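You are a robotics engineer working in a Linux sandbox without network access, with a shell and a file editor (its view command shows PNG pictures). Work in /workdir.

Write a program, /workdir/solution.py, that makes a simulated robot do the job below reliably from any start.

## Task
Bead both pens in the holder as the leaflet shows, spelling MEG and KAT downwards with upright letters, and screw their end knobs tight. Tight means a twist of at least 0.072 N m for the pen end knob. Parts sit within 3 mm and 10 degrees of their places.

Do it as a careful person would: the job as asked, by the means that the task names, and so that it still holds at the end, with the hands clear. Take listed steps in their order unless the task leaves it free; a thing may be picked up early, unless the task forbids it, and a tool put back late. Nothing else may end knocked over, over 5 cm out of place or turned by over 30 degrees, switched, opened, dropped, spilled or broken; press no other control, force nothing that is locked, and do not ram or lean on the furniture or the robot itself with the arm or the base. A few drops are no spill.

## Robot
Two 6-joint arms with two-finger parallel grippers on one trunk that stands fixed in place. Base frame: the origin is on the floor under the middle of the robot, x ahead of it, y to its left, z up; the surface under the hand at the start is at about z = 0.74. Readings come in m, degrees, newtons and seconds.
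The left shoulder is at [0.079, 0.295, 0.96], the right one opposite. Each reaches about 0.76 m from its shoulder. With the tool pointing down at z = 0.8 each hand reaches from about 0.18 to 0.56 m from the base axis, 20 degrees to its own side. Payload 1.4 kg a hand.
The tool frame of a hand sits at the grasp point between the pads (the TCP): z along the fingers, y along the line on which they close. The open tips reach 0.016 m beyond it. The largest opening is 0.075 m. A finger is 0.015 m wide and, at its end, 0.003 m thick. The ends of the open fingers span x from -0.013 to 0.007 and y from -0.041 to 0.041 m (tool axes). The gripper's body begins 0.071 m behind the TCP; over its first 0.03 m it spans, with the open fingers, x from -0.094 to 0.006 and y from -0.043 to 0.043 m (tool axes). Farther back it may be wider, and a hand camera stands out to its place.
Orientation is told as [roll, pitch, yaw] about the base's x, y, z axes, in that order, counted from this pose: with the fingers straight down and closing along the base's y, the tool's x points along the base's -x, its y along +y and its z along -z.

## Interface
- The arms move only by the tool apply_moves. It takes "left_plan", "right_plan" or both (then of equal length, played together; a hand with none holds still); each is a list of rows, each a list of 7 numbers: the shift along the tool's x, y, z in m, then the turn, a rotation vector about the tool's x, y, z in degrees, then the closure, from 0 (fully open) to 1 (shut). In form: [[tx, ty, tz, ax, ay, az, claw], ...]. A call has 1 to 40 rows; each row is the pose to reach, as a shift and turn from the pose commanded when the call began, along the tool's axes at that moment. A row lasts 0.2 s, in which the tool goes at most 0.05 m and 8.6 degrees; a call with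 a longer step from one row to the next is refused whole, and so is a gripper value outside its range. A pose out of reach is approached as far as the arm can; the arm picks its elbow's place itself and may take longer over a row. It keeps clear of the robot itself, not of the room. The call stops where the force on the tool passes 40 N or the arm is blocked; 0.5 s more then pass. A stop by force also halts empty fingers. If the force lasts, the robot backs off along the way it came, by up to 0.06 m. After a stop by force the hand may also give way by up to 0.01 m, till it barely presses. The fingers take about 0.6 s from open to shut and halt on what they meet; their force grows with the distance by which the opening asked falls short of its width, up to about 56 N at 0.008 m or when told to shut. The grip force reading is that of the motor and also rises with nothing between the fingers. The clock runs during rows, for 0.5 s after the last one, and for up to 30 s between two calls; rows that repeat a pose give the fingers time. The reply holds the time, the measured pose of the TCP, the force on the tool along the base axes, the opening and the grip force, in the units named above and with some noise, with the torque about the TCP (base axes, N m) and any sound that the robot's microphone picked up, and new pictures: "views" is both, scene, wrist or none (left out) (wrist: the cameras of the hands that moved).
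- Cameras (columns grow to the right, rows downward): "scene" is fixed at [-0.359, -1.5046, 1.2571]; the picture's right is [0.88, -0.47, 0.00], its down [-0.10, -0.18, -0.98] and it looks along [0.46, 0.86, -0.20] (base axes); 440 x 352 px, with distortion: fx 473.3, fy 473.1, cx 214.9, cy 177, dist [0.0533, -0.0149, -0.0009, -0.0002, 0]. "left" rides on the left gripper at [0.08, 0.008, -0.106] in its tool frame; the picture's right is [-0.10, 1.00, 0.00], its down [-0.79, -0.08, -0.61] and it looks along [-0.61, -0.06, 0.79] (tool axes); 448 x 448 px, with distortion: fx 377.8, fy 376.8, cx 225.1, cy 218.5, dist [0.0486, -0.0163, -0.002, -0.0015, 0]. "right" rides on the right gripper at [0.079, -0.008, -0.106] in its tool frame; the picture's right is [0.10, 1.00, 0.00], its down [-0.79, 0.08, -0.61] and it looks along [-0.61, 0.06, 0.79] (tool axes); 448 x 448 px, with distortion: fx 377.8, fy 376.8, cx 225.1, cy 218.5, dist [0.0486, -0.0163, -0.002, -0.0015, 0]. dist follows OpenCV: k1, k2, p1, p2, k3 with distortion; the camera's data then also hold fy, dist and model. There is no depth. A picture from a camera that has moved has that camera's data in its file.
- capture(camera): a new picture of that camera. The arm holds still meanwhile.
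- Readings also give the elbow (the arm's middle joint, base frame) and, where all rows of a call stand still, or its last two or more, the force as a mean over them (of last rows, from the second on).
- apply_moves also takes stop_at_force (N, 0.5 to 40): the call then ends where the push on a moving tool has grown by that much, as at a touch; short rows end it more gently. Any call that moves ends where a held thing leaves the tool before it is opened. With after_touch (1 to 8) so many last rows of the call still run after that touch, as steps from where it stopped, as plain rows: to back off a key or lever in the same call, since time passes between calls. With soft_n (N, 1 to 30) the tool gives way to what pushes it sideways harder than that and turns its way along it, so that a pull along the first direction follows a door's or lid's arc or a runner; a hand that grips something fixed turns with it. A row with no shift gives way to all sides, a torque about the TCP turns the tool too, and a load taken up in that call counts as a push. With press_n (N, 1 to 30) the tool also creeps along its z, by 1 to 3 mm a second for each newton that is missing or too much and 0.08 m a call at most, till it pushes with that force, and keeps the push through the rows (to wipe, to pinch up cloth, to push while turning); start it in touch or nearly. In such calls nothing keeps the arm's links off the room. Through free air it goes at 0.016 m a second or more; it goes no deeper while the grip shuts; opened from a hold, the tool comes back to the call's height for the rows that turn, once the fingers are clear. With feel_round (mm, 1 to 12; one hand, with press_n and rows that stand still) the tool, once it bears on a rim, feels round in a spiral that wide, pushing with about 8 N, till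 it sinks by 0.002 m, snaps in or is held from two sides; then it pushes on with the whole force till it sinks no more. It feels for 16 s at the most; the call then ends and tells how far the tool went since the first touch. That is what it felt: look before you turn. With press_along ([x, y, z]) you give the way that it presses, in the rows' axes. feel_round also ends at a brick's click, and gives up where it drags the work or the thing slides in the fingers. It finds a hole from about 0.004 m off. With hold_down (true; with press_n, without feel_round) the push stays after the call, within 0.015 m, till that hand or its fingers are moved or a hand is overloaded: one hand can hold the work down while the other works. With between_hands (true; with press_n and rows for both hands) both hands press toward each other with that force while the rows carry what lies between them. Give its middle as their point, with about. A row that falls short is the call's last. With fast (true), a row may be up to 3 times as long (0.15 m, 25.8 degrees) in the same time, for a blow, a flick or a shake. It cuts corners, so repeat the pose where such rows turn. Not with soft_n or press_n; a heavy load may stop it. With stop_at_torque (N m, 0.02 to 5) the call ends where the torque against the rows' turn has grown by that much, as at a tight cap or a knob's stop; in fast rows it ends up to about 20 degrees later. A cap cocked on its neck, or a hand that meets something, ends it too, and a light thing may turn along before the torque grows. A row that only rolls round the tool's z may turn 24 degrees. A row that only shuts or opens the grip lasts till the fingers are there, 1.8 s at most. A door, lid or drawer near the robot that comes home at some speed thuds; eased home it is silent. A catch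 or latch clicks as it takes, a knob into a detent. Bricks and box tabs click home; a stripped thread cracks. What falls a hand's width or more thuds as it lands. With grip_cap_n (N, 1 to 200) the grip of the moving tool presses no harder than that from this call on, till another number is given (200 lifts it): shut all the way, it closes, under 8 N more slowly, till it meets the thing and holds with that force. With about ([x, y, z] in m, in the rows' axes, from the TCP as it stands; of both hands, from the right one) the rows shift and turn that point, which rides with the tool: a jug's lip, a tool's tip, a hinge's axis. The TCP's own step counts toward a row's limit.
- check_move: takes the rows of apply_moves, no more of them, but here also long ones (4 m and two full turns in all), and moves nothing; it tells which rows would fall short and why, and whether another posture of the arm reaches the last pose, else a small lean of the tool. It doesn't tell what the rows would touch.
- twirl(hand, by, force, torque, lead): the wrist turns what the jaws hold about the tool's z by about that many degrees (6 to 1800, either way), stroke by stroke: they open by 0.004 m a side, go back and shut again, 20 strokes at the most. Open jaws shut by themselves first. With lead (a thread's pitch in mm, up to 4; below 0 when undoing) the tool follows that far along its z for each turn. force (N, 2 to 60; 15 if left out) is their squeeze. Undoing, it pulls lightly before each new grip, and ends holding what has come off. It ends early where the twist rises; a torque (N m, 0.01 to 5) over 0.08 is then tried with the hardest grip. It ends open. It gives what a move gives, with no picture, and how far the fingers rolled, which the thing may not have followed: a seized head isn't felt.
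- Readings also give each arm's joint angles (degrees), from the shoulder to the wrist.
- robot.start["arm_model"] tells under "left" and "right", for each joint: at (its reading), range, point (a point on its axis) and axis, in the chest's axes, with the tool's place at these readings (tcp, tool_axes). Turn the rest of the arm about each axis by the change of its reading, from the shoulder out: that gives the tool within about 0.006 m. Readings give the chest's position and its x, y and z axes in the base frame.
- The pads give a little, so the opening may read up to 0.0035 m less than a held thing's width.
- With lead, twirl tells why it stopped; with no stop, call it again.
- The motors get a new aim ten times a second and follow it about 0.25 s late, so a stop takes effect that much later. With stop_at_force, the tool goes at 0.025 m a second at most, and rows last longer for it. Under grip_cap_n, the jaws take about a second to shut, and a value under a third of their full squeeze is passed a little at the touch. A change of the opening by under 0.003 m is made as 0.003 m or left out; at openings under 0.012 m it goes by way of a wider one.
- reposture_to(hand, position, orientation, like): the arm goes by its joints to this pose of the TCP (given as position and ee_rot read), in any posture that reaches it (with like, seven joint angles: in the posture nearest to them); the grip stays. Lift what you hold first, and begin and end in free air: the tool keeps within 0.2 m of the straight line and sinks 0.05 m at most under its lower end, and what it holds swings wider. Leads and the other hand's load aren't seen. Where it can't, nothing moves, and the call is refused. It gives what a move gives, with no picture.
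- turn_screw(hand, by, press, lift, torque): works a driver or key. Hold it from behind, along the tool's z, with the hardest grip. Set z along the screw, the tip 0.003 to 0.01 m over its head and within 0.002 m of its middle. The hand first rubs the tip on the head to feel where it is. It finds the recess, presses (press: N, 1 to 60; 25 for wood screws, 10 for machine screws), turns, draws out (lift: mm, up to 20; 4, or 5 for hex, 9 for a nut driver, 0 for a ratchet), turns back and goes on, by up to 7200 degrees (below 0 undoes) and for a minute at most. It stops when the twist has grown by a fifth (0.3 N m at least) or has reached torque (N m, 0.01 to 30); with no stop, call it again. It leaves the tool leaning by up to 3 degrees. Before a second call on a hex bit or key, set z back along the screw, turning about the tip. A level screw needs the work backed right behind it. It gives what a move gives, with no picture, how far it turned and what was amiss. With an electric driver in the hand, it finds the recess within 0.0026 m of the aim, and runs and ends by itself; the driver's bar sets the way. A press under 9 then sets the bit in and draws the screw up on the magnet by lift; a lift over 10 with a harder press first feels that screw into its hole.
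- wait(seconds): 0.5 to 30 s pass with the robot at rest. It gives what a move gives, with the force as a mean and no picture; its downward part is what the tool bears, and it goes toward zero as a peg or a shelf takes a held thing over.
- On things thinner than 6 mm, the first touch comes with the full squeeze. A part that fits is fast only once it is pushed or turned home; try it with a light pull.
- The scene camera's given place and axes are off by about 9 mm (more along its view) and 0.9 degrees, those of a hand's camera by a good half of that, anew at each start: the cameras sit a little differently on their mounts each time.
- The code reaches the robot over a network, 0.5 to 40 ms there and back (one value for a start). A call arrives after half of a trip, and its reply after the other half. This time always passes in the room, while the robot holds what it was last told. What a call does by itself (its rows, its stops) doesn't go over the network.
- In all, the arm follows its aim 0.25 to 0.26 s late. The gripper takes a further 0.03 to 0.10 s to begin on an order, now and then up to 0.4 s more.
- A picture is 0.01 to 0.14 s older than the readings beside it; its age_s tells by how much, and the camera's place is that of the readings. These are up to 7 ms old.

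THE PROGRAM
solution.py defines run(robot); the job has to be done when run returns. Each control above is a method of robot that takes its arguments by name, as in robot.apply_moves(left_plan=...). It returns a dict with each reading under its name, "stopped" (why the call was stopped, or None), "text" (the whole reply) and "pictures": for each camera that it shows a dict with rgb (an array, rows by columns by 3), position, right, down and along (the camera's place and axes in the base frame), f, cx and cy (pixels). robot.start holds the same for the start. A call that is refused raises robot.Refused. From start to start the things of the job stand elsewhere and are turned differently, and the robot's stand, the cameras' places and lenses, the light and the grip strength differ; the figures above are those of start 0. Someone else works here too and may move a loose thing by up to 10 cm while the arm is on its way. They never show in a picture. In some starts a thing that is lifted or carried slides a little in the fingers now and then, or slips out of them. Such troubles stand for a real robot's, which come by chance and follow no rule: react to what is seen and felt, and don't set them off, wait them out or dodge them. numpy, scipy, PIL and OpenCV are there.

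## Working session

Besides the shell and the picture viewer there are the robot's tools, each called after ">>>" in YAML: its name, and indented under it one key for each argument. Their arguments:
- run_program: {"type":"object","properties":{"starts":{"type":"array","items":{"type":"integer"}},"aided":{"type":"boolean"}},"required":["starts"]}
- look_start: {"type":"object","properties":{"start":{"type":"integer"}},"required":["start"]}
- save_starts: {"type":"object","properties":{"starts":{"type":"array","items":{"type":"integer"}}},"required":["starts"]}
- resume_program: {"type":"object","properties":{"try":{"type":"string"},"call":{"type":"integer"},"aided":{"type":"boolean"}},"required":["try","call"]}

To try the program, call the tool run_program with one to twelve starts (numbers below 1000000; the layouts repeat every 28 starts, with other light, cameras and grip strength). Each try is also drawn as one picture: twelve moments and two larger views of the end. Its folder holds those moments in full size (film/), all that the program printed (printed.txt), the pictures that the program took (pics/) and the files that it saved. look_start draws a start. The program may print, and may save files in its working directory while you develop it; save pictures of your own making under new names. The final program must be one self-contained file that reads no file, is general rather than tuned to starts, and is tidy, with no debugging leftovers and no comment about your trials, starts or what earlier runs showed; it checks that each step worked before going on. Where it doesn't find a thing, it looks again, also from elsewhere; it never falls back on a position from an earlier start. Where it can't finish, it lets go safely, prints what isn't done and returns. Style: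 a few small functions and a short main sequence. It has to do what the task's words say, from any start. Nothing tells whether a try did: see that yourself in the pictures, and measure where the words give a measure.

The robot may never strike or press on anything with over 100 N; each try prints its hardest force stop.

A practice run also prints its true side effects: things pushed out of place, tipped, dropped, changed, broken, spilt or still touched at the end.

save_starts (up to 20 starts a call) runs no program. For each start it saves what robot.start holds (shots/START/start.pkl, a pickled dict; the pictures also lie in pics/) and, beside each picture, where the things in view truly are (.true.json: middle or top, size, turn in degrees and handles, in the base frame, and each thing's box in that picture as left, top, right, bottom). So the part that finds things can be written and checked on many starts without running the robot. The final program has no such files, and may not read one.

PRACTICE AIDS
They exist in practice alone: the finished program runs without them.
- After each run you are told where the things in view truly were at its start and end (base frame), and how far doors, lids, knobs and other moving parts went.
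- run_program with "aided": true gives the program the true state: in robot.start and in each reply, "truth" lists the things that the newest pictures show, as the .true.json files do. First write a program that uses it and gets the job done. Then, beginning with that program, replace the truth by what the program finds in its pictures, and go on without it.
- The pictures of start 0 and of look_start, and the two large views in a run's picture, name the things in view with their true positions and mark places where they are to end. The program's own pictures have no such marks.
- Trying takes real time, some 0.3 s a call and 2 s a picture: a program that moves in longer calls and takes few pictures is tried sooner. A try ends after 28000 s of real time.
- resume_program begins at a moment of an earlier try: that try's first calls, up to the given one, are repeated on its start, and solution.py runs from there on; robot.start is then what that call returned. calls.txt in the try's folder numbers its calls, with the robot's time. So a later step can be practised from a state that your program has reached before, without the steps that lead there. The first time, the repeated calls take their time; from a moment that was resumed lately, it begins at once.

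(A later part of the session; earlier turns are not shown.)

```bash
cd /workdir && wc -l parts/*.py && cat parts/50_find.py
```

```text
   28 parts/00_head.py
  101 parts/10_geom.py
   33 parts/20_kin.py
  106 parts/25_arm.py
  113 parts/30_shot.py
   45 parts/32_shapes.py
   75 parts/35_fit.py
  105 parts/40_calibrate.py
  309 parts/50_find.py
  117 parts/55_bench.py
   70 parts/58_survey.py
   70 parts/60_travel.py
  260 parts/65_grasp.py
   79 parts/68_fetch.py
   69 parts/70_pens.py
  100 parts/75_thread.py
  119 parts/80_knob.py
   50 parts/90_main.py
 1849 total
# ---------------------------------------------------------------- finding things

CELL = 2 * MM
GRID = np.moveaxis(np.mgrid[0.12:0.86:CELL, -0.52:0.64:CELL, 0:1], 0, -1)[:, :, 0]
HUES = {"red": 0, "orange": 24, "yellow": 48, "green": 134, "teal": 184, "blue": 222, "purple": 268, "pink": 332}


def overhead(shots, layer, points):
    """The median of a layer of the pictures at some points; 0 where fewer than two shots see them."""
    values = np.empty((len(shots), *points.shape[:-1]), np.float32)
    for own, shot in zip(values, shots):
        own[:] = np.where(shot.sees(points), sample(layer(shot), shot.pixels(points)), np.nan)
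    values.sort(0)
    count = np.isfinite(values).sum(0, keepdims=True)
    return np.where(count > 1, np.take_along_axis(values, np.maximum(count - 1, 0) // 2, 0), 0)[0]


def peaks(scores, apart, least):
    """The cells that score highest in their surroundings, best first."""
    smooth = cv2.GaussianBlur(scores, (0, 0), 0.7)
    cells = np.argwhere((smooth == cv2.dilate(smooth, np.ones((int(2 * apart / CELL) + 1,) * 2))) & (smooth > least))
    return sorted(map(tuple, cells), key=lambda cell: -smooth[cell])


def watching(shots, place, most=8):
    """The nearest shots that see a place."""
    around = place + ring(4 * MM, corners=4)
    return sorted((shot for shot in shots if shot.sees(around).all()), key=lambda shot: np.linalg.norm(shot.eye - place))[:most]


def colours_at(shots, place):
    """Samples of a small thing's colours, how full each is, and how light the thing is beside the rest of the picture."""
    disc = np.vstack([ring(radius * MM, corners=12) for radius in (2, 3.5, 5)])
    seen = [sample(shot.rgb, shot.pixels(place + disc @ shot.camera[:3, :3].T)) for shot in shots]
    colours = np.vstack([own * shot.arm.balance for own, shot in zip(seen, shots)])
    light = np.median([own.mean(1) / np.median(shot.rgb[shot.clear > 0]) for own, shot in zip(seen, shots)])
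    return colours, np.ptp(colours, axis=1) / (colours.max(1) + 20), light


def hue_gaps(shots, place, names):
    """By how many degrees the hue of a small thing lies off each of some named ones."""
    colours, fullness, _ = colours_at(shots, place)
    telling = colours[np.argsort(fullness * np.where(colours.max(1) > 240, 0.5, 1))[-len(colours) // 3:]]
    hues = cv2.cvtColor(np.float32(telling[None]), cv2.COLOR_RGB2HSV)[0, :, 0]
    return {name: np.median(np.abs(wrap(hues - HUES[name], 360))) for name in names}


def hue_at(shots, place, names):
    gaps = hue_gaps(shots, place, names)
    return min(gaps, key=gaps.get)


def woodness(shot):
    _, red, yellow = np.moveaxis(shot.lab(), -1, 0)
    glaring = shot.rgb[..., 0] > 245
    return np.float32((yellow > 12) & (glaring | (red > -0.3 * yellow)) & (red < yellow))


def lightness(shot):
    return np.float32(shot.grey - np.median(shot.grey[shot.clear > 0]))


def find_block(shots, shape, layer, where=True, last_seen=None):
    """The pose of a block that stands out from the table in a layer of the pictures; its x points away from the robot."""
    size = np.ptp(shape[0], axis=0)
    points = GRID + (TABLE + size[2]) * Z
    seen = np.minimum(overhead(shots, layer, points), overhead(shots, layer, GRID + (TABLE + 5 * MM) * Z))
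    yaws, scores = np.arange(-90, 90, 5) * DEG, []
    for yaw in yaws:
        beyond = Box(pose(axes=turn(Z, yaw)), size / 2).distance(GRID[:71, :71] * 2 - GRID[35, 35] * 2)
        inside, outside = beyond < 0, (beyond > 2 * CELL) & (beyond < 6 * CELL)
        kernel = cv2.resize(inside / inside.sum() - outside / outside.sum(), (141, 141))
        scores.append(cv2.filter2D(seen, -1, kernel))
    found = [(last_seen, 0.58)]
    for cell in peaks(np.max(scores, 0) * where, 40 * MM, 0)[:3]:
        guess, own = pose(points[cell], turn(Z, yaws[np.argmax(scores, 0)[cell]])), watching(shots, points[cell], 12)
        guess, _ = fit(own, shape, guess, upright(4 * MM, 5 * MM, 3 * DEG), reach=8, wobble=0.6)
        found.append(fit(own, shape, guess, upright(MM, MM, DEG, DEG), wobble=1))
    frame = max(found, key=lambda result: result[1])[0]
    note('block', np.ptp(shape[0], axis=0), None if frame is None else frame[:3, 3], [round(f[1], 2) for f in found])
    if frame is None:
        raise Trouble("the holder, the rack or the peg board was not found")
    return frame


def levelling(points, heights):
    """The shift and tip that bring some points to their known heights."""
    middle = points.mean(0)
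    terms = np.c_[np.ones(len(points)), (points - middle)[:, :2]]
    plane = least_squares(lambda plane: softened((terms @ plane + points[:, 2] - heights) / MM), np.zeros(3), x_scale=MM).x
    return shifted(pose(middle), np.array([0, 0, plane[0], plane[2], -plane[1], 0])) @ pose(-middle)


PALE = ("white", "knob")
STANDING, LYING = [np.eye(3)], list(turn(Z, np.arange(8) * np.pi / 4) @ turn(Y, np.pi / 2))


def shape_of(name):
    return CUBE if name in LETTERS else KNOB if name == "knob" else ROUND


@dataclass(eq=False)
class Piece:
    """A bead or a knob; the z of its pose runs along its hole, towards its proper top."""
    name: str
    pose: np.ndarray
    clarity: float = 0.0
    sure: bool = False
    crowded: bool = False

    @property
    def shape(self):
        return shape_of(self.name)

    @property
    def place(self):
        return self.pose[:3, 3]

    @property
    def middle(self):
        """The point by which it is taken."""
        return self.place

    @property
    def flats(self):
        """The directions, in its own frame, in which the pads can lie flat on it."""
        return np.r_[np.eye(3), -np.eye(3)] if self.shape is CUBE else ring(1, corners=72)

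    @property
    def best_lean(self):
        """The tilt of the tool that suits it best."""
        return (47 if self.shape is PEN else 42 if self.shape is KNOB else 33) * DEG

    @property
    def mouth(self):
        return self.point(self.shape[0][:, 2].min())

    @property
    def stands(self):
        return (abs(self.pose[2, 2]) if self.shape is ROUND else self.pose[2, 2]) > 0.9

    def point(self, height):
        return self.place + height * self.pose[:3, 2]

    def carried(self, frame):
        return replace(self, pose=frame @ self.pose)

    def parts(self, shot):
        """The body, and the ends that are turned towards the camera."""
        towards = unit(shot.eye - self.place) @ self.pose[:3, 2]
        return self.shape[:1] + [end for end in self.shape[1:] if np.sign(end[0, 2]) * towards > 0.15]

    def fitted(self, shots, doubt, **options):
        frame, clarity = fit(shots, self.parts, self.pose, doubt, **options)
        return replace(self, pose=frame, clarity=clarity)

    def spotted(self, shots, shifts, turns=(0, 0, 0), **options):
        """The piece where the shots show it, given its doubt as rows of shifts and as turns about the three axes."""
        wobble = WOBBLE * (len(shots) > 1)
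        rough = replace(self, pose=spot(shots, self.parts, self.pose, shifts, wobble))
        return rough.fitted(shots, block_diag(shifts / 2, np.diag(turns)), wobble=wobble, **options)

    def sighted(self, shot, doubt, turns=(0, 0, 0)):
        """The piece where one shot shows it; its distance from the camera is left as it was."""
        return self.spotted([shot], doubt * across(self.middle - shot.eye), turns)


@dataclass(eq=False)
class Pen(Piece):
    """A pen, with the names of the beads on it."""
    beads: list = field(default_factory=list)
    shape, flats = PEN, ring(1, corners=12)[1::2]

    @property
    def middle(self):
        return self.point(58 * MM)

    @property
    def tip(self):
        return self.point(PEN_LENGTH)

    @property
    def seat(self):
        """The height over the foot at which the next bead comes to rest."""
        return COLLAR + BEAD * len(self.beads)

    def seated(self, name, level):
        """A bead at some level on the pen, or a knob at the top before it is screwed home."""
        return Piece(name, self.pose @ pose((COLLAR + (level + 0.5) * BEAD + 3 * MM * (name == "knob")) * Z))

    def parts(self, shot):
        stack = [shape_of(name)[0] + (COLLAR + (k + 0.5) * BEAD) * Z for k, name in enumerate(self.beads)]
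        return PEN[:2] + stack + [np.maximum(part, [-1, -1, self.seat]) for part in PEN[2:]]


def stroke(*corners):
    return np.reshape(corners, (-1, 2))


# The letter on each colour of cube, as strokes in mm, and whether it is darker (-1) or lighter (1) than the cube.
LETTERS = {"red": (1, [stroke(-3.3, -4, -3.3, 3, -2.7, 3, 0, -3.9, 2.7, 3, 3.3, 3, 3.3, -4)]),
           "yellow": (-1, [stroke(3.2, 3.6, -2.9, 3.6, -2.9, -4.4, 3.4, -4.4), stroke(-2.9, -0.4, 2.7, -0.4)]),
           "green": (1, [stroke(3.2, 2.1, 1.7, 3.2, -0.8, 3.3, -2.8, 2.2, -3.5, -0.3, -2.9, -2.7, -0.9, -4, 1.5, -4, 3.5, -2.9, 3.5, -0.8, 1.1, -0.8)]),
           "orange": (-1, [stroke(-3.1, 3.4, -3.1, -4.3), stroke(2.7, 3.4, -2.6, -1.1), stroke(-0.8, 0.1, 3.3, -4.3)]),
           "purple": (1, [stroke(-3.6, -4.4, -0.2, 3.4, 0.2, 3.4, 3.6, -4.4), stroke(-2.4, -2.1, 2.4, -2.1)]),
           "blue": (1, [stroke(-3.7, 3.7, 3.7, 3.7), stroke(0, 3.7, 0, -4.7)]),
           "pink": (1, [stroke(-3, -4.3, -3, 3.4, 1.8, 3.4, 3, 1.4, 1.8, -0.7, -3, -0.7), stroke(0.8, -0.7, 3.2, -4.3)])}
FACE = np.dstack([np.full((23, 23), 7), *np.meshgrid(*[np.linspace(-5.5, 5.5, 23)] * 2)]) * MM
WAYS_UP = Rotation.from_rotvec(np.array([0 * X, X, -X, Y, -Y, 2 * X]) * np.pi / 2).as_matrix()


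def pattern(values):
    return unit(np.ravel(values - np.mean(values)) + 1e-9)


def faces_of(name):
    """A cube's six faces, as their axes and the patterns that they should show."""
    ink, strokes = LETTERS[name]
    lines = [np.int32(16 * (2 * line + 11)) for line in strokes]
    letter = cv2.polylines(np.zeros(FACE.shape[:2], np.float32), lines, False, ink, 2, shift=4)
    hole = -np.float32(np.linalg.norm(FACE[..., 1:], axis=-1) < 2.7 * MM)
    letter, hole = (pattern(cv2.GaussianBlur(face, (0, 0), 1)) for face in (letter, hole))
    return [(turn(Z, k * np.pi / 2), letter) for k in range(4)] + [(turn(Y, side * np.pi / 2), hole) for side in (1, -1)]


def read_cube(shots, cube):
    """The cube, named by its colour and its letter, with its pose turned so that the letters stand along z."""
    places, gaps = [cube.sighted(shot, MM).place for shot in shots], hue_gaps(shots, cube.place, LETTERS)

    def likeness(reading):
        total = -0.15 * gaps[reading.name]
        for (axes, expected), (shot, place) in product(faces_of(reading.name), zip(shots, places)):
            face = pose(place, reading.pose[:3, :3] @ axes)
            points, width = carry(face, FACE), unit(shot.eye - place) @ face[:3, 0] / np.linalg.norm(shot.eye - place)
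            if width > 0.8 and shot.sees(points).all():
                total += width ** 2 * pattern(sample(shot.grey, shot.pixels(points))) @ expected
        return total

    readings = [replace(cube, name=name, pose=frame) for name in sorted(gaps, key=gaps.get)[:2] for frame in cube.pose @ pose(axes=WAYS_UP)]
    note('  read', [(r.name, round(gaps[r.name]), r.pose[2, 2].round(), round(likeness(r))) for r in sorted(readings, key=likeness)[::-1][:3]]) if len(shots) < 4 else 0
    return max(readings, key=likeness)


def hole_score(shot, frames, rim):
    """For each pose of a piece, how plainly a rim shows with a dark hole in it; 0 where that end is not in view."""
    middles, pixels = carry(frames, rim).mean(-2), shot.pixels(carry(frames, rim))
    normals = unit((np.roll(pixels, 1, -2) - np.roll(pixels, -1, -2)) @ [[0, -1], [1, 0]] + 1e-9)
    edge = shot.agreement(pixels.reshape(-1, 2), normals.reshape(-1, 2)).reshape(pixels.shape[:-1]).mean(-1)
    hole, face = (sample(shot.grey, shot.pixels(carry(frames, rim * [scale, scale, 1]))) for scale in (0.55, 1.6))
    darkness = 1 - (np.percentile(hole, 60, axis=-1) + 3) / (np.percentile(face, 30, axis=-1) + 3)
    facing = np.sign(rim[0, 2]) * (frames[..., :3, 2] * unit(shot.eye - middles)).sum(-1) * shot.sees(middles)
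    return np.clip(3 * facing - 0.5, 0, 1) * np.maximum(np.minimum(edge - 0.28, 3 * darkness - 0.1), -0.2)


def rolled(bead, shots, degrees=range(0, 91, 5)):
    """A round bead, turned over by one of some angles if the shots clearly show its hole somewhere else."""
    tips, ways = all_ways(np.radians(degrees), np.arange(0, 360, 5) * DEG)
    turns, scores = pose(axes=turn(Z, ways) @ turn(Y, tips)), 0.1 * (tips < 20 * DEG)
    for shot in shots:
        frames = bead.sighted(shot, 0.7 * MM).pose @ turns
        scores = scores + sum(hole_score(shot, frames, rim) for rim in ROUND[1:])
    best = np.argmax(scores)
    note('  hole', bead.name, scores[tips < 20 * DEG].max().round(2), scores[tips > 20 * DEG].max().round(2), round(tips[best] / DEG)) if scores[tips < 20 * DEG].max() < scores[tips > 20 * DEG].max() + .1 else 0
    return replace(bead, pose=bead.pose @ turns[best]) if tips[best] > 20 * DEG else bead


def knurling(shot, knob):
    """From -1 to 1, how well the streaks on a knob's side run along its axis."""
    axis = knob.pose[:3, 2]
    sideways = unit(np.cross(axis, shot.eye - knob.place))
    angles, heights = all_ways(np.linspace(-1, 1, 15), np.linspace(-5, 1, 5) * MM)
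    patch = knob.place + np.c_[7 * MM * np.sin(angles), 7 * MM * np.cos(angles), heights] @ [sideways, np.cross(sideways, axis), axis]
    pixels = shot.pixels(patch)
    return shot.agreement(pixels, unit(shot.pixels(patch + MM * axis) - pixels) @ [[0, -1], [1, 0]]).mean()


def read_knob(shots, place):
    """A knob, whichever way up. It mirrors the table, so its streaks and its hole count as well as its outline."""
    knobs = [clearest(shots, place, 1.5 * MM, ("knob", [axes])) for axes in STANDING + LYING + [DOWN]]
    for knob in knobs:
        holes = [hole_score(shot, knob.sighted(shot, 0.7 * MM).pose, KNOB[2]) for shot in shots]
        knob.clarity += 0.3 * np.mean([knurling(shot, knob) for shot in shots]) + 0.8 * np.mean(holes) - 0.15 * (knob.pose[2, 2] < -0.9)
    return max(knobs, key=lambda knob: knob.clarity + 0.07 * knob.stands)


def clearest(shots, place, doubt, *choices):
    """Of some kinds of piece, each with ways in which it may be turned, the one that shows most clearly near a place."""
    pieces = [Piece(name, pose(place, axes)).spotted(shots[:5], np.diag([doubt, doubt, 1.2 * MM]), 15 * DEG * Z, most=30)
              for name, ways in choices for axes in ways]
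    best = max(pieces, key=lambda piece: piece.clarity + 0.08 * piece.stands)
    return best.fitted(shots, upright(MM, 0.7 * MM, 4 * DEG), reach=1.5)


def identify(shots, place):
    """The piece that lies about at a place."""
    cubes = ("red", turn(Z, np.array([0, 30, 60]) * DEG))
    place = clearest(shots, place, 6 * MM, cubes, ("white", STANDING), ("knob", STANDING)).place
    _, fullness, light = colours_at(shots, place)
    if np.percentile(fullness, 70) > 0.2:
        piece = clearest(shots, place, 1.5 * MM, ("teal", STANDING) if hue_at(shots, place, HUES) == "teal" else cubes)
    else:
        piece = clearest(shots, place, 1.5 * MM, cubes, ("black" if light < 0.62 else "white", STANDING))
        if piece.shape is ROUND and not (turned := rolled(piece, shots, (0, 5, 10, 85, 90))).stands:
            piece = clearest(shots, piece.place, MM, (piece.name, [turned.pose[:3, :3]]))
        if light > 0.5 and piece.clarity < 0.58 and (knob := read_knob(shots, place)).clarity > 2 * piece.clarity - 0.36:
            piece = knob
    return read_cube(shots, piece) if piece.shape is CUBE else piece
```

```bash
cd /workdir && cat parts/32_shapes.py parts/35_fit.py; cat tools/t104.py; cat tools/t56.py
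```

```text
# ---------------------------------------------------------------- shapes, as lists of convex parts

def ring(radius, height=0.0, corners=24):
    angles = np.arange(corners) * 2 * np.pi / corners
    return np.c_[radius * np.cos(angles), radius * np.sin(angles), np.full(corners, height)]


def lathed(*profile, corners=24):
    return np.vstack([ring(radius, height, corners) for radius, height in profile])


def block(length, width, low, high):
    return np.array(list(product((-length / 2, length / 2), (-width / 2, width / 2), (low, high))))


def in_mm(*parts):
    return [part * MM for part in parts]


HOLES = [ring(2.65, 7), ring(2.65, -7)]
CUBE = in_mm(block(14, 14, -7, 7), block(14, 14, 7, 7), block(14, 14, -7, -7), *HOLES)
ROUND = in_mm(lathed(*[(np.sqrt(8.5 ** 2 - z ** 2), z) for z in np.linspace(-7, 7, 9)]), *HOLES)
KNOB = in_mm(lathed((6.2, -7.7), (7, -6.9), (7, 2.4), (6.4, 4.6), (5.2, 6.4), (3, 7.5), (0, 7.8)), ring(6.2, -7.7), ring(2.2, -7.7))
# A pen has its origin at its foot; the blocks have theirs in the middle of their tops.
PEN_LENGTH, COLLAR, BEAD, PEN_FOOT = 155 * MM, 78 * MM, 14 * MM, TABLE + 6 * MM
PEN = in_mm(lathed((0.5, 0), (6.35, 12), (6.35, 76), corners=6), ring(6.25, 78), lathed((2, 78), (2, 148)), lathed((2.1, 148), (2.1, 153.7), (1, 155)))
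SOCKETS, RACK_HOLES = np.array([40 * Y, -40 * Y]) * MM, np.array([35 * Y, -35 * Y]) * MM
DOT = np.array([-28, 0, -20]) * MM
HOLDER = in_mm(block(50, 150, -46, 0), block(50, 150, 0, 0), *[ring(6.9, corners=6) + socket / MM for socket in SOCKETS])
RACK = in_mm(block(60, 130, -40, 0), block(60, 130, 0, 0))
BOARD = in_mm(block(152, 152, -6, 0), block(152, 152, 0, 0))

FINGER_EDGES = in_mm(np.array([[6.4, 2.5, 13.9], [6.35, 7.4, -13.4]]), np.array([[6.35, 7.4, -13.4], [6.2, 22.6, -49.6]]),
                     np.array([[6.4, -0.3, 13.9], [-3.2, 0, 14.4], [-15.7, 0, 1.8], [-32.4, 1.2, -16.4], [6.4, 1, -16.6]]))
FINGER = in_mm(np.array([[6.4, 2.5, 13.9], [6.4, -0.3, 13.9], [-3.2, 0, 14.4], [-3.2, 2.5, 14.4], [6.4, 7.4, -13.4],
                         [6.4, 0.8, -13.4], [-29.5, 1, -13.4], [-29.5, 6, -13.4]]),
               np.array([[6.4, 7.4, -13.4], [6.4, 0.8, -13.4], [-29.5, 1, -13.4], [-29.5, 6, -13.4], [6.2, 25, -55],
                         [6.2, 25, -75], [6.2, 3.5, -75], [-72, 3.5, -60], [-72, 20, -60]]))
PALM = in_mm(np.array(list(product((-60, 8), (-48, 48), (-100, -67)))))


def both_fingers(parts, width):
    return [(part + width / 2 * Y) * [1, side, 1] for part in parts for side in (1, -1)]


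# ---------------------------------------------------------------- fitting shapes to edges

WOBBLE = 2


def outline(shot, parts, frame, most=90):
    """Points along the outlines of a shape's parts, in its own frame, and the normals there in the picture."""
    points, normals = [], []
    for part in parts:
        pixels = shot.pixels(carry(frame, part))
        corners = cv2.convexHull(pixels.astype(np.float32), returnPoints=False)[:, 0]
        corners = np.r_[corners, corners[0]]
        sides = np.diff(pixels[corners], axis=0)
        way = np.r_[0, np.cumsum(np.linalg.norm(sides, axis=1))]
        stops = np.linspace(0, way[-1], int(np.clip(way[-1] / 1.5, 8, most)), endpoint=False)
        points.append(np.stack([np.interp(stops, way, column) for column in part[corners].T], -1))
        normals.append(unit(sides[np.searchsorted(way, stops, "right") - 1] @ [[0, -1], [1, 0]]))
    points, normals = np.vstack(points), np.vstack(normals)
    seen = shot.sees(carry(frame, points))
    return points[seen], normals[seen]


def fit(shots, parts, guess, doubt, reach=2.0, wobble=WOBBLE, most=90):
    """The pose near a guess that lays a shape's outlines on the edges in the shots, and how clearly they show there.

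    doubt is the spread of the guess, as six numbers or as independent rows of shift and turn. Edges are
    sought within reach pixels at first, and each shot as a whole may lie off by wobble pixels.
    """
    doubt = np.diag(doubt) if np.ndim(doubt) == 1 else np.asarray(doubt)
    size, probes = len(doubt), np.linspace(-2.5, 2.5, 21)[:, None]
    state, nudges = np.zeros(size + 2 * len(shots)), np.r_[np.zeros((1, size)), 0.01 * np.eye(size)]
    for blur in np.r_[np.geomspace(reach, 0.6, int(4 + 4 * np.log(reach / 0.6))), 0.6, 0.6]:
        frames = shifted(guess, (state[:size] + nudges) @ doubt)
        pull, stiffness, agreements = -state, np.eye(len(state)), [np.zeros(5)]
        for k, shot in enumerate(shots):
            points, normals = outline(shot, parts(shot) if callable(parts) else parts, frames[0], most)
            if not len(points):
                continue
            own = slice(size + 2 * k, size + 2 * k + 2)
            pixels = shot.pixels(carry(frames, points)) + wobble * state[own]
            rates = np.zeros((len(points), len(state)))
            rates[:, :size], rates[:, own] = ((pixels[1:] - pixels[0]) * normals).sum(-1).T / 0.01, wobble * normals
            energy = shot.edges(pixels[0] + blur * probes[..., None] * normals, normals)
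            belief = (1 + energy) * np.exp(-probes ** 2 / 2)
            belief /= belief.sum(0)
            middle = (belief * probes).sum(0)
            sharpness = np.clip(1 - (belief * (probes - middle) ** 2).sum(0), 0.3, 1)
            pull = pull + rates.T @ middle / blur
            stiffness = stiffness + (rates.T * sharpness) @ rates / blur ** 2
            agreements.append(shot.agreement(pixels[0], normals))
        state = state + np.linalg.solve(stiffness, pull)
    return shifted(guess, state[:size] @ doubt), np.concatenate(agreements).mean()


def spot(shots, parts, guess, doubt, wobble):
    """The guess, shifted by up to three times each row of doubt, to where its outlines agree best with the shots."""
    steps = np.stack(all_ways(*[np.linspace(-3, 3, 2 * int(np.linalg.norm(row) / 0.15 / MM) + 3) for row in doubt]), -1)
    places, scores = guess[:3, 3] + steps @ doubt, -0.015 * (steps ** 2).sum(1)
    for shot in shots:
        points, normals = outline(shot, parts(shot) if callable(parts) else parts, guess, 60)
        if len(points):
            moves = shot.pixels(places) - shot.pixels(guess[:3, 3])
            low, high = moves.min(0) - 1, moves.max(0) + 2
            shifts = np.stack(np.meshgrid(*map(np.arange, low, high)), -1)
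            sums = shot.agreement(shot.pixels(carry(guess, points)) + shifts[:, :, None], normals).mean(-1)
            sums = cv2.dilate(np.float32(sums), cv2.getStructuringElement(cv2.MORPH_ELLIPSE, (2 * wobble + 1,) * 2))
            scores = scores + sample(sums, moves - low) / len(shots)
    return pose(places[np.argmax(scores)], guess[:3, :3])


def upright(across, up=0.0, yaw=0.0, lean=0.0):
    """The doubt about a standing thing's pose."""
    return np.array([across, across, up, lean, lean, yaw])


import sys,time; sys.path.insert(0,'/workdir/tools')
from data import *
use(globals())
ims=[]
for a in sys.argv[1:]:
    run,c=a.split(':');shots,piece,seen=loadck(run,int(c),globals())
    cubes = ("red", turn(Z, np.array([0, 30, 60]) * DEG))
    place=clearest(shots,piece.place,6*MM,cubes,("white",STANDING),("knob",STANDING)).place
    _,full,light=colours_at(shots,place)
    print(a,'light',round(light,2),'full',np.percentile(full,70).round(2),'white',clearest(shots,place,1.5*MM,('white',STANDING)).clarity.round(2),'knob',read_knob(shots,place).clarity.round(2))
    ims+=[label(crop(s,place,40,2),a[9:]) for s in shots]
sheet(ims,9)
"""identify on the recorded close views; prints the wrong and the weak ones"""
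import sys,time; sys.path.insert(0,'/workdir/tools')
from data import *
use(globals())
done=set();C={}
for run in runs_of(*sys.argv[1:]):
  for run,c,(shots,piece,seen),T in gather([run],'close',globals()):
    if isinstance(piece,Pen): continue
    t=nearest(T,piece.place,.025)
    k=kind(t) if t else None
    key=(run,k,tuple(np.round(t['centre'] if t else piece.place,2)),t and (round(t['tilt']/45),round(t['yaw']/20)))
    if key in done: continue
    done.add(key)
    z=.746 if t is None else t['centre'][2]-.001
    q=identify(shots,np.r_[piece.place[:2],z])
    up=np.cos(t['tilt']*DEG) if t else 0
    ok=t is not None and q.name==k and (abs(abs(q.pose[2,2])-abs(up))<.6 if q.shape is ROUND else abs(q.pose[2,2]-up)<.5)
    ax=round(wrap(np.arctan2(q.pose[1,2],q.pose[0,2])-t['yaw']*DEG)/DEG) if t and abs(up)<.6 else ''
    if ok: C.setdefault(k if k in PALE+('black',) else 'cube',[]).append(round(q.clarity,2))
    if not ok or abs(up)<.6 or q.clarity<.45: print('OK ' if ok else 'BAD' if t else '-',run[-3:],c,k,t and t['tilt'],'->',q.name,round(q.clarity,2),'up',q.pose[2,2].round(1),ax,flush=True)
for k,v in C.items(): print(k,len(v),np.sort(v)[:6])
```

```bash
cd /workdir && python tools/t104.py 032_start123:538 032_start123:619 032_start123:742 032_start108:525 032_start108:619 032_start107:674 032_start107:762 032_start107:854; cat parts/65_grasp.py | sed -n 1,120p
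```

```text
032_start123:538 light 1.56 full 0.07 white 0.52 knob 0.74
032_start123:619 light 1.58 full 0.05 white 0.52 knob 0.73
032_start123:742 light 1.5 full 0.06 white 0.51 knob 0.7
032_start108:525 light 1.0 full 0.05 white 0.22 knob 0.24
032_start108:619 light 1.0 full 0.05 white 0.19 knob 0.15
032_start107:674 light 1.06 full 0.08 white 0.24 knob 0.24
032_start107:762 light 1.05 full 0.08 white 0.22 knob 0.23
032_start107:854 light 1.55 full 0.11 white 0.78 knob 0.74
# ---------------------------------------------------------------- looking closely

# Points in the tool's frame: where a thing sits in the pads, and where things are seen well from near and from farther off.
PAD, NEAR, FAR = np.array([[2.2, 0, 9.9], [15, 0, 50], [0, 0, 145]]) * MM
GAPE, SLID, HOOK, RAKE = np.array([28, 2.8, 12, 80]) * MM
GENTLE_GRIP, LIGHT_GRIP, HARDEST_GRIP = 9, 18, 200
# The cost from which a grasp is not tried.
AWKWARD = 22


def tool_at(point, axes, pad=PAD):
    """The tool poses with some axes that put a point of the hand at a point in the room."""
    return pose(point - (axes @ pad[..., None])[..., 0], axes)


def bearing(arm, place):
    return np.arctan2(*(place - arm.base)[1::-1])


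def span(arm, places):
    return np.linalg.norm((places - arm.base)[..., :2], axis=-1)


def hindrance(bench, arm, tools, but=None, approach=0 * Z, width=GAPE):
    """For each tool pose and its approach a cost that grows near things, a straight elbow and postures that were barred."""
    pairs, costs = np.array([tools, pose(approach) @ tools]), np.full(len(tools), np.inf)
    usable = arm.reaches(pairs.reshape(-1, 4, 4)).reshape(2, -1).all(0)
    if usable.any():
        motors = arm.motors_for(pairs[:, usable].reshape(-1, 4, 4))
        gaps = clearance(bench, arm, motors, width, but).reshape(2, -1).min(0)
        slack = motors[:, 2].reshape(2, -1).min(0) - JOINT_RANGE[0, 2]
        costs[usable] = np.where(gaps > 0, 20 * np.exp(-np.abs(gaps) / (3 * MM)), np.inf) + np.exp(-slack / (10 * DEG))
        for barred in arm.barred:
            costs[usable] += 5 * np.exp(-((motors[-usable.sum():] - barred) ** 2).sum(1) / (25 * DEG) ** 2)
    return costs


def hidden(bench, arm, tools, place):
    """For each tool pose, how much of what lies round a place the large things hide from the hand's camera."""
    eyes = (tools @ arm.mount)[:, :3, 3]
    boxes = [box for box in bench.boxes() if not box.spans(place)]
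    return np.mean([np.any([box.hides(eyes, point) for box in boxes], 0) for point in place + ring(9 * MM, corners=6)], 0)


def viewpoints(bench, arm, place, spot, tilt, heading=None, count=1):
    """Tool poses that show a place well, each from another side, at about a tilt and a heading."""
    ways, tilts, scales = all_ways(bearing(arm, place) + np.arange(-100, 101, 10) * DEG, np.arange(-10, 66, 5) * DEG, [1, 1.3, 1.7, 2.3, 3.2])
    tools = tool_at(place, aim(ways, tilts), spot * scales[:, None] ** Z)
    costs = 3 * hindrance(bench, arm, tools) + 20 * hidden(bench, arm, tools, place) + 2 * np.abs(tilts - tilt) + scales
    costs += 0.3 * np.abs(ways - bearing(arm, place)) if heading is None else 3 * np.abs(wrap(ways - heading))
    if costs.min() == np.inf:
        raise Trouble(f"the {arm.name} hand cannot get a look at {place.round(2)}")
    chosen, sights = [], unit((tools @ arm.mount)[:, :3, 3] - place)
    for _ in range(count):
        chosen.append(np.argmin(costs))
        costs += 5 * np.exp((sights @ sights[chosen[-1]] - 1) / 0.1)
    note('  views', arm.name, [(round(ways[k] / DEG), round(tilts[k] / DEG), float(scales[k])) for k in chosen])
    return tools[sorted(chosen, key=lambda k: ways[k])]


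def look_round(bench, arm, place, spot=NEAR, tilt=35 * DEG, count=3):
    """Shots of a place from several sides."""
    shots, arm.claw = [], 0.4
    for tool in viewpoints(bench, arm, place, spot, tilt, count=count):
        travel(bench, arm, tool)
        shots.append(arm.look())
    return shots


def examine(bench, arm, piece):
    """Takes a close look at what was noted as a piece; returns what is there, or None."""
    shots = look_round(bench, arm, piece.place)
    seen = identify(shots, piece.place * [1, 1, 0] + (bench.floor(piece.place) + 6 * MM) * Z)
    note('examine', piece.name, '->', seen.name, seen.place, ((seen.place - piece.place) / MM).round(1), 'up', seen.pose[2, 2].round(1), round(seen.clarity, 2), 'true', true_offset(seen))
    checkpoint((shots, piece, seen), 'close')
    bench.forget(piece)
    if seen.clarity < (0.55 if seen.shape is CUBE else 0.35 if seen.stands else 0.45):
        return None
    seen.sure = True
    bench.remember(seen)
    return seen


# ---------------------------------------------------------------- taking hold and setting down

def squared_up(piece, tools):
    """The piece's axes, seen from each tool once the pads lie flat on it, and the angles by which they turn it."""
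    axes = np.swapaxes(tools[..., :3, :3], -1, -2) @ piece.pose[:3, :3]
    flats = (axes @ piece.flats[np.argmax(axes[..., 1, :] @ piece.flats.T, -1), :, None])[..., 0]
    angles = np.arccos(np.minimum(flats[..., 1], 1)) * (piece.shape is not ROUND)
    return turn(unit(np.cross(flats, Y) + 1e-12), angles) @ axes, angles


def lean_of(piece, axes):
    """The tilt of the tool at which a piece, held with the given axes, is nearest to upright."""
    lean = np.arctan2(-axes[..., 0, 2], -axes[..., 2, 2])
    return wrap(lean, np.pi) if piece.shape is ROUND else lean


def fits(bench, arm, piece, axes, socket, slack=0.0):
    """Whether a piece, held with the given axes, can be brought upright to its place over a socket."""
    leans = np.reshape(lean_of(piece, axes), -1)
    low, high = (43 * DEG, 56 * DEG) if piece.shape is PEN else (22 * DEG, 54 * DEG)
    farthest = socket + (0.08 if piece.shape is PEN else 0.135) * Z + (0.002 if slack else 0.008) * bench.holder[:3, 0]
    tools = tool_at(farthest, aim(np.full(len(leans), bench.heading), leans))
    return (np.abs(axes[..., 1, 2]) < 0.06) & (leans > low - slack) & (leans < high + slack) & arm.reaches(tools)


def over_floor(tools, floor):
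    """Tool poses, raised where a fingertip would be under a height."""
    tips = carry(tools, np.vstack(both_fingers(FINGER[:1], 17 * MM)))[..., 2].min(-1)
    return pose(np.maximum(floor - tips, 0)[:, None] * Z) @ tools


def approach_to(piece, tools):
    """The shift from each grasp to where the hand waits: before a standing pen, and up between the pads for other things."""
    if piece.shape is PEN and piece.stands:
        return -30 * MM * unit(tools[..., :3, 2] * [1, 1, 0] + 1e-9)
    return 16 * MM * unit(Z - tools[..., :3, 1] * tools[..., 2:3, 1])
```

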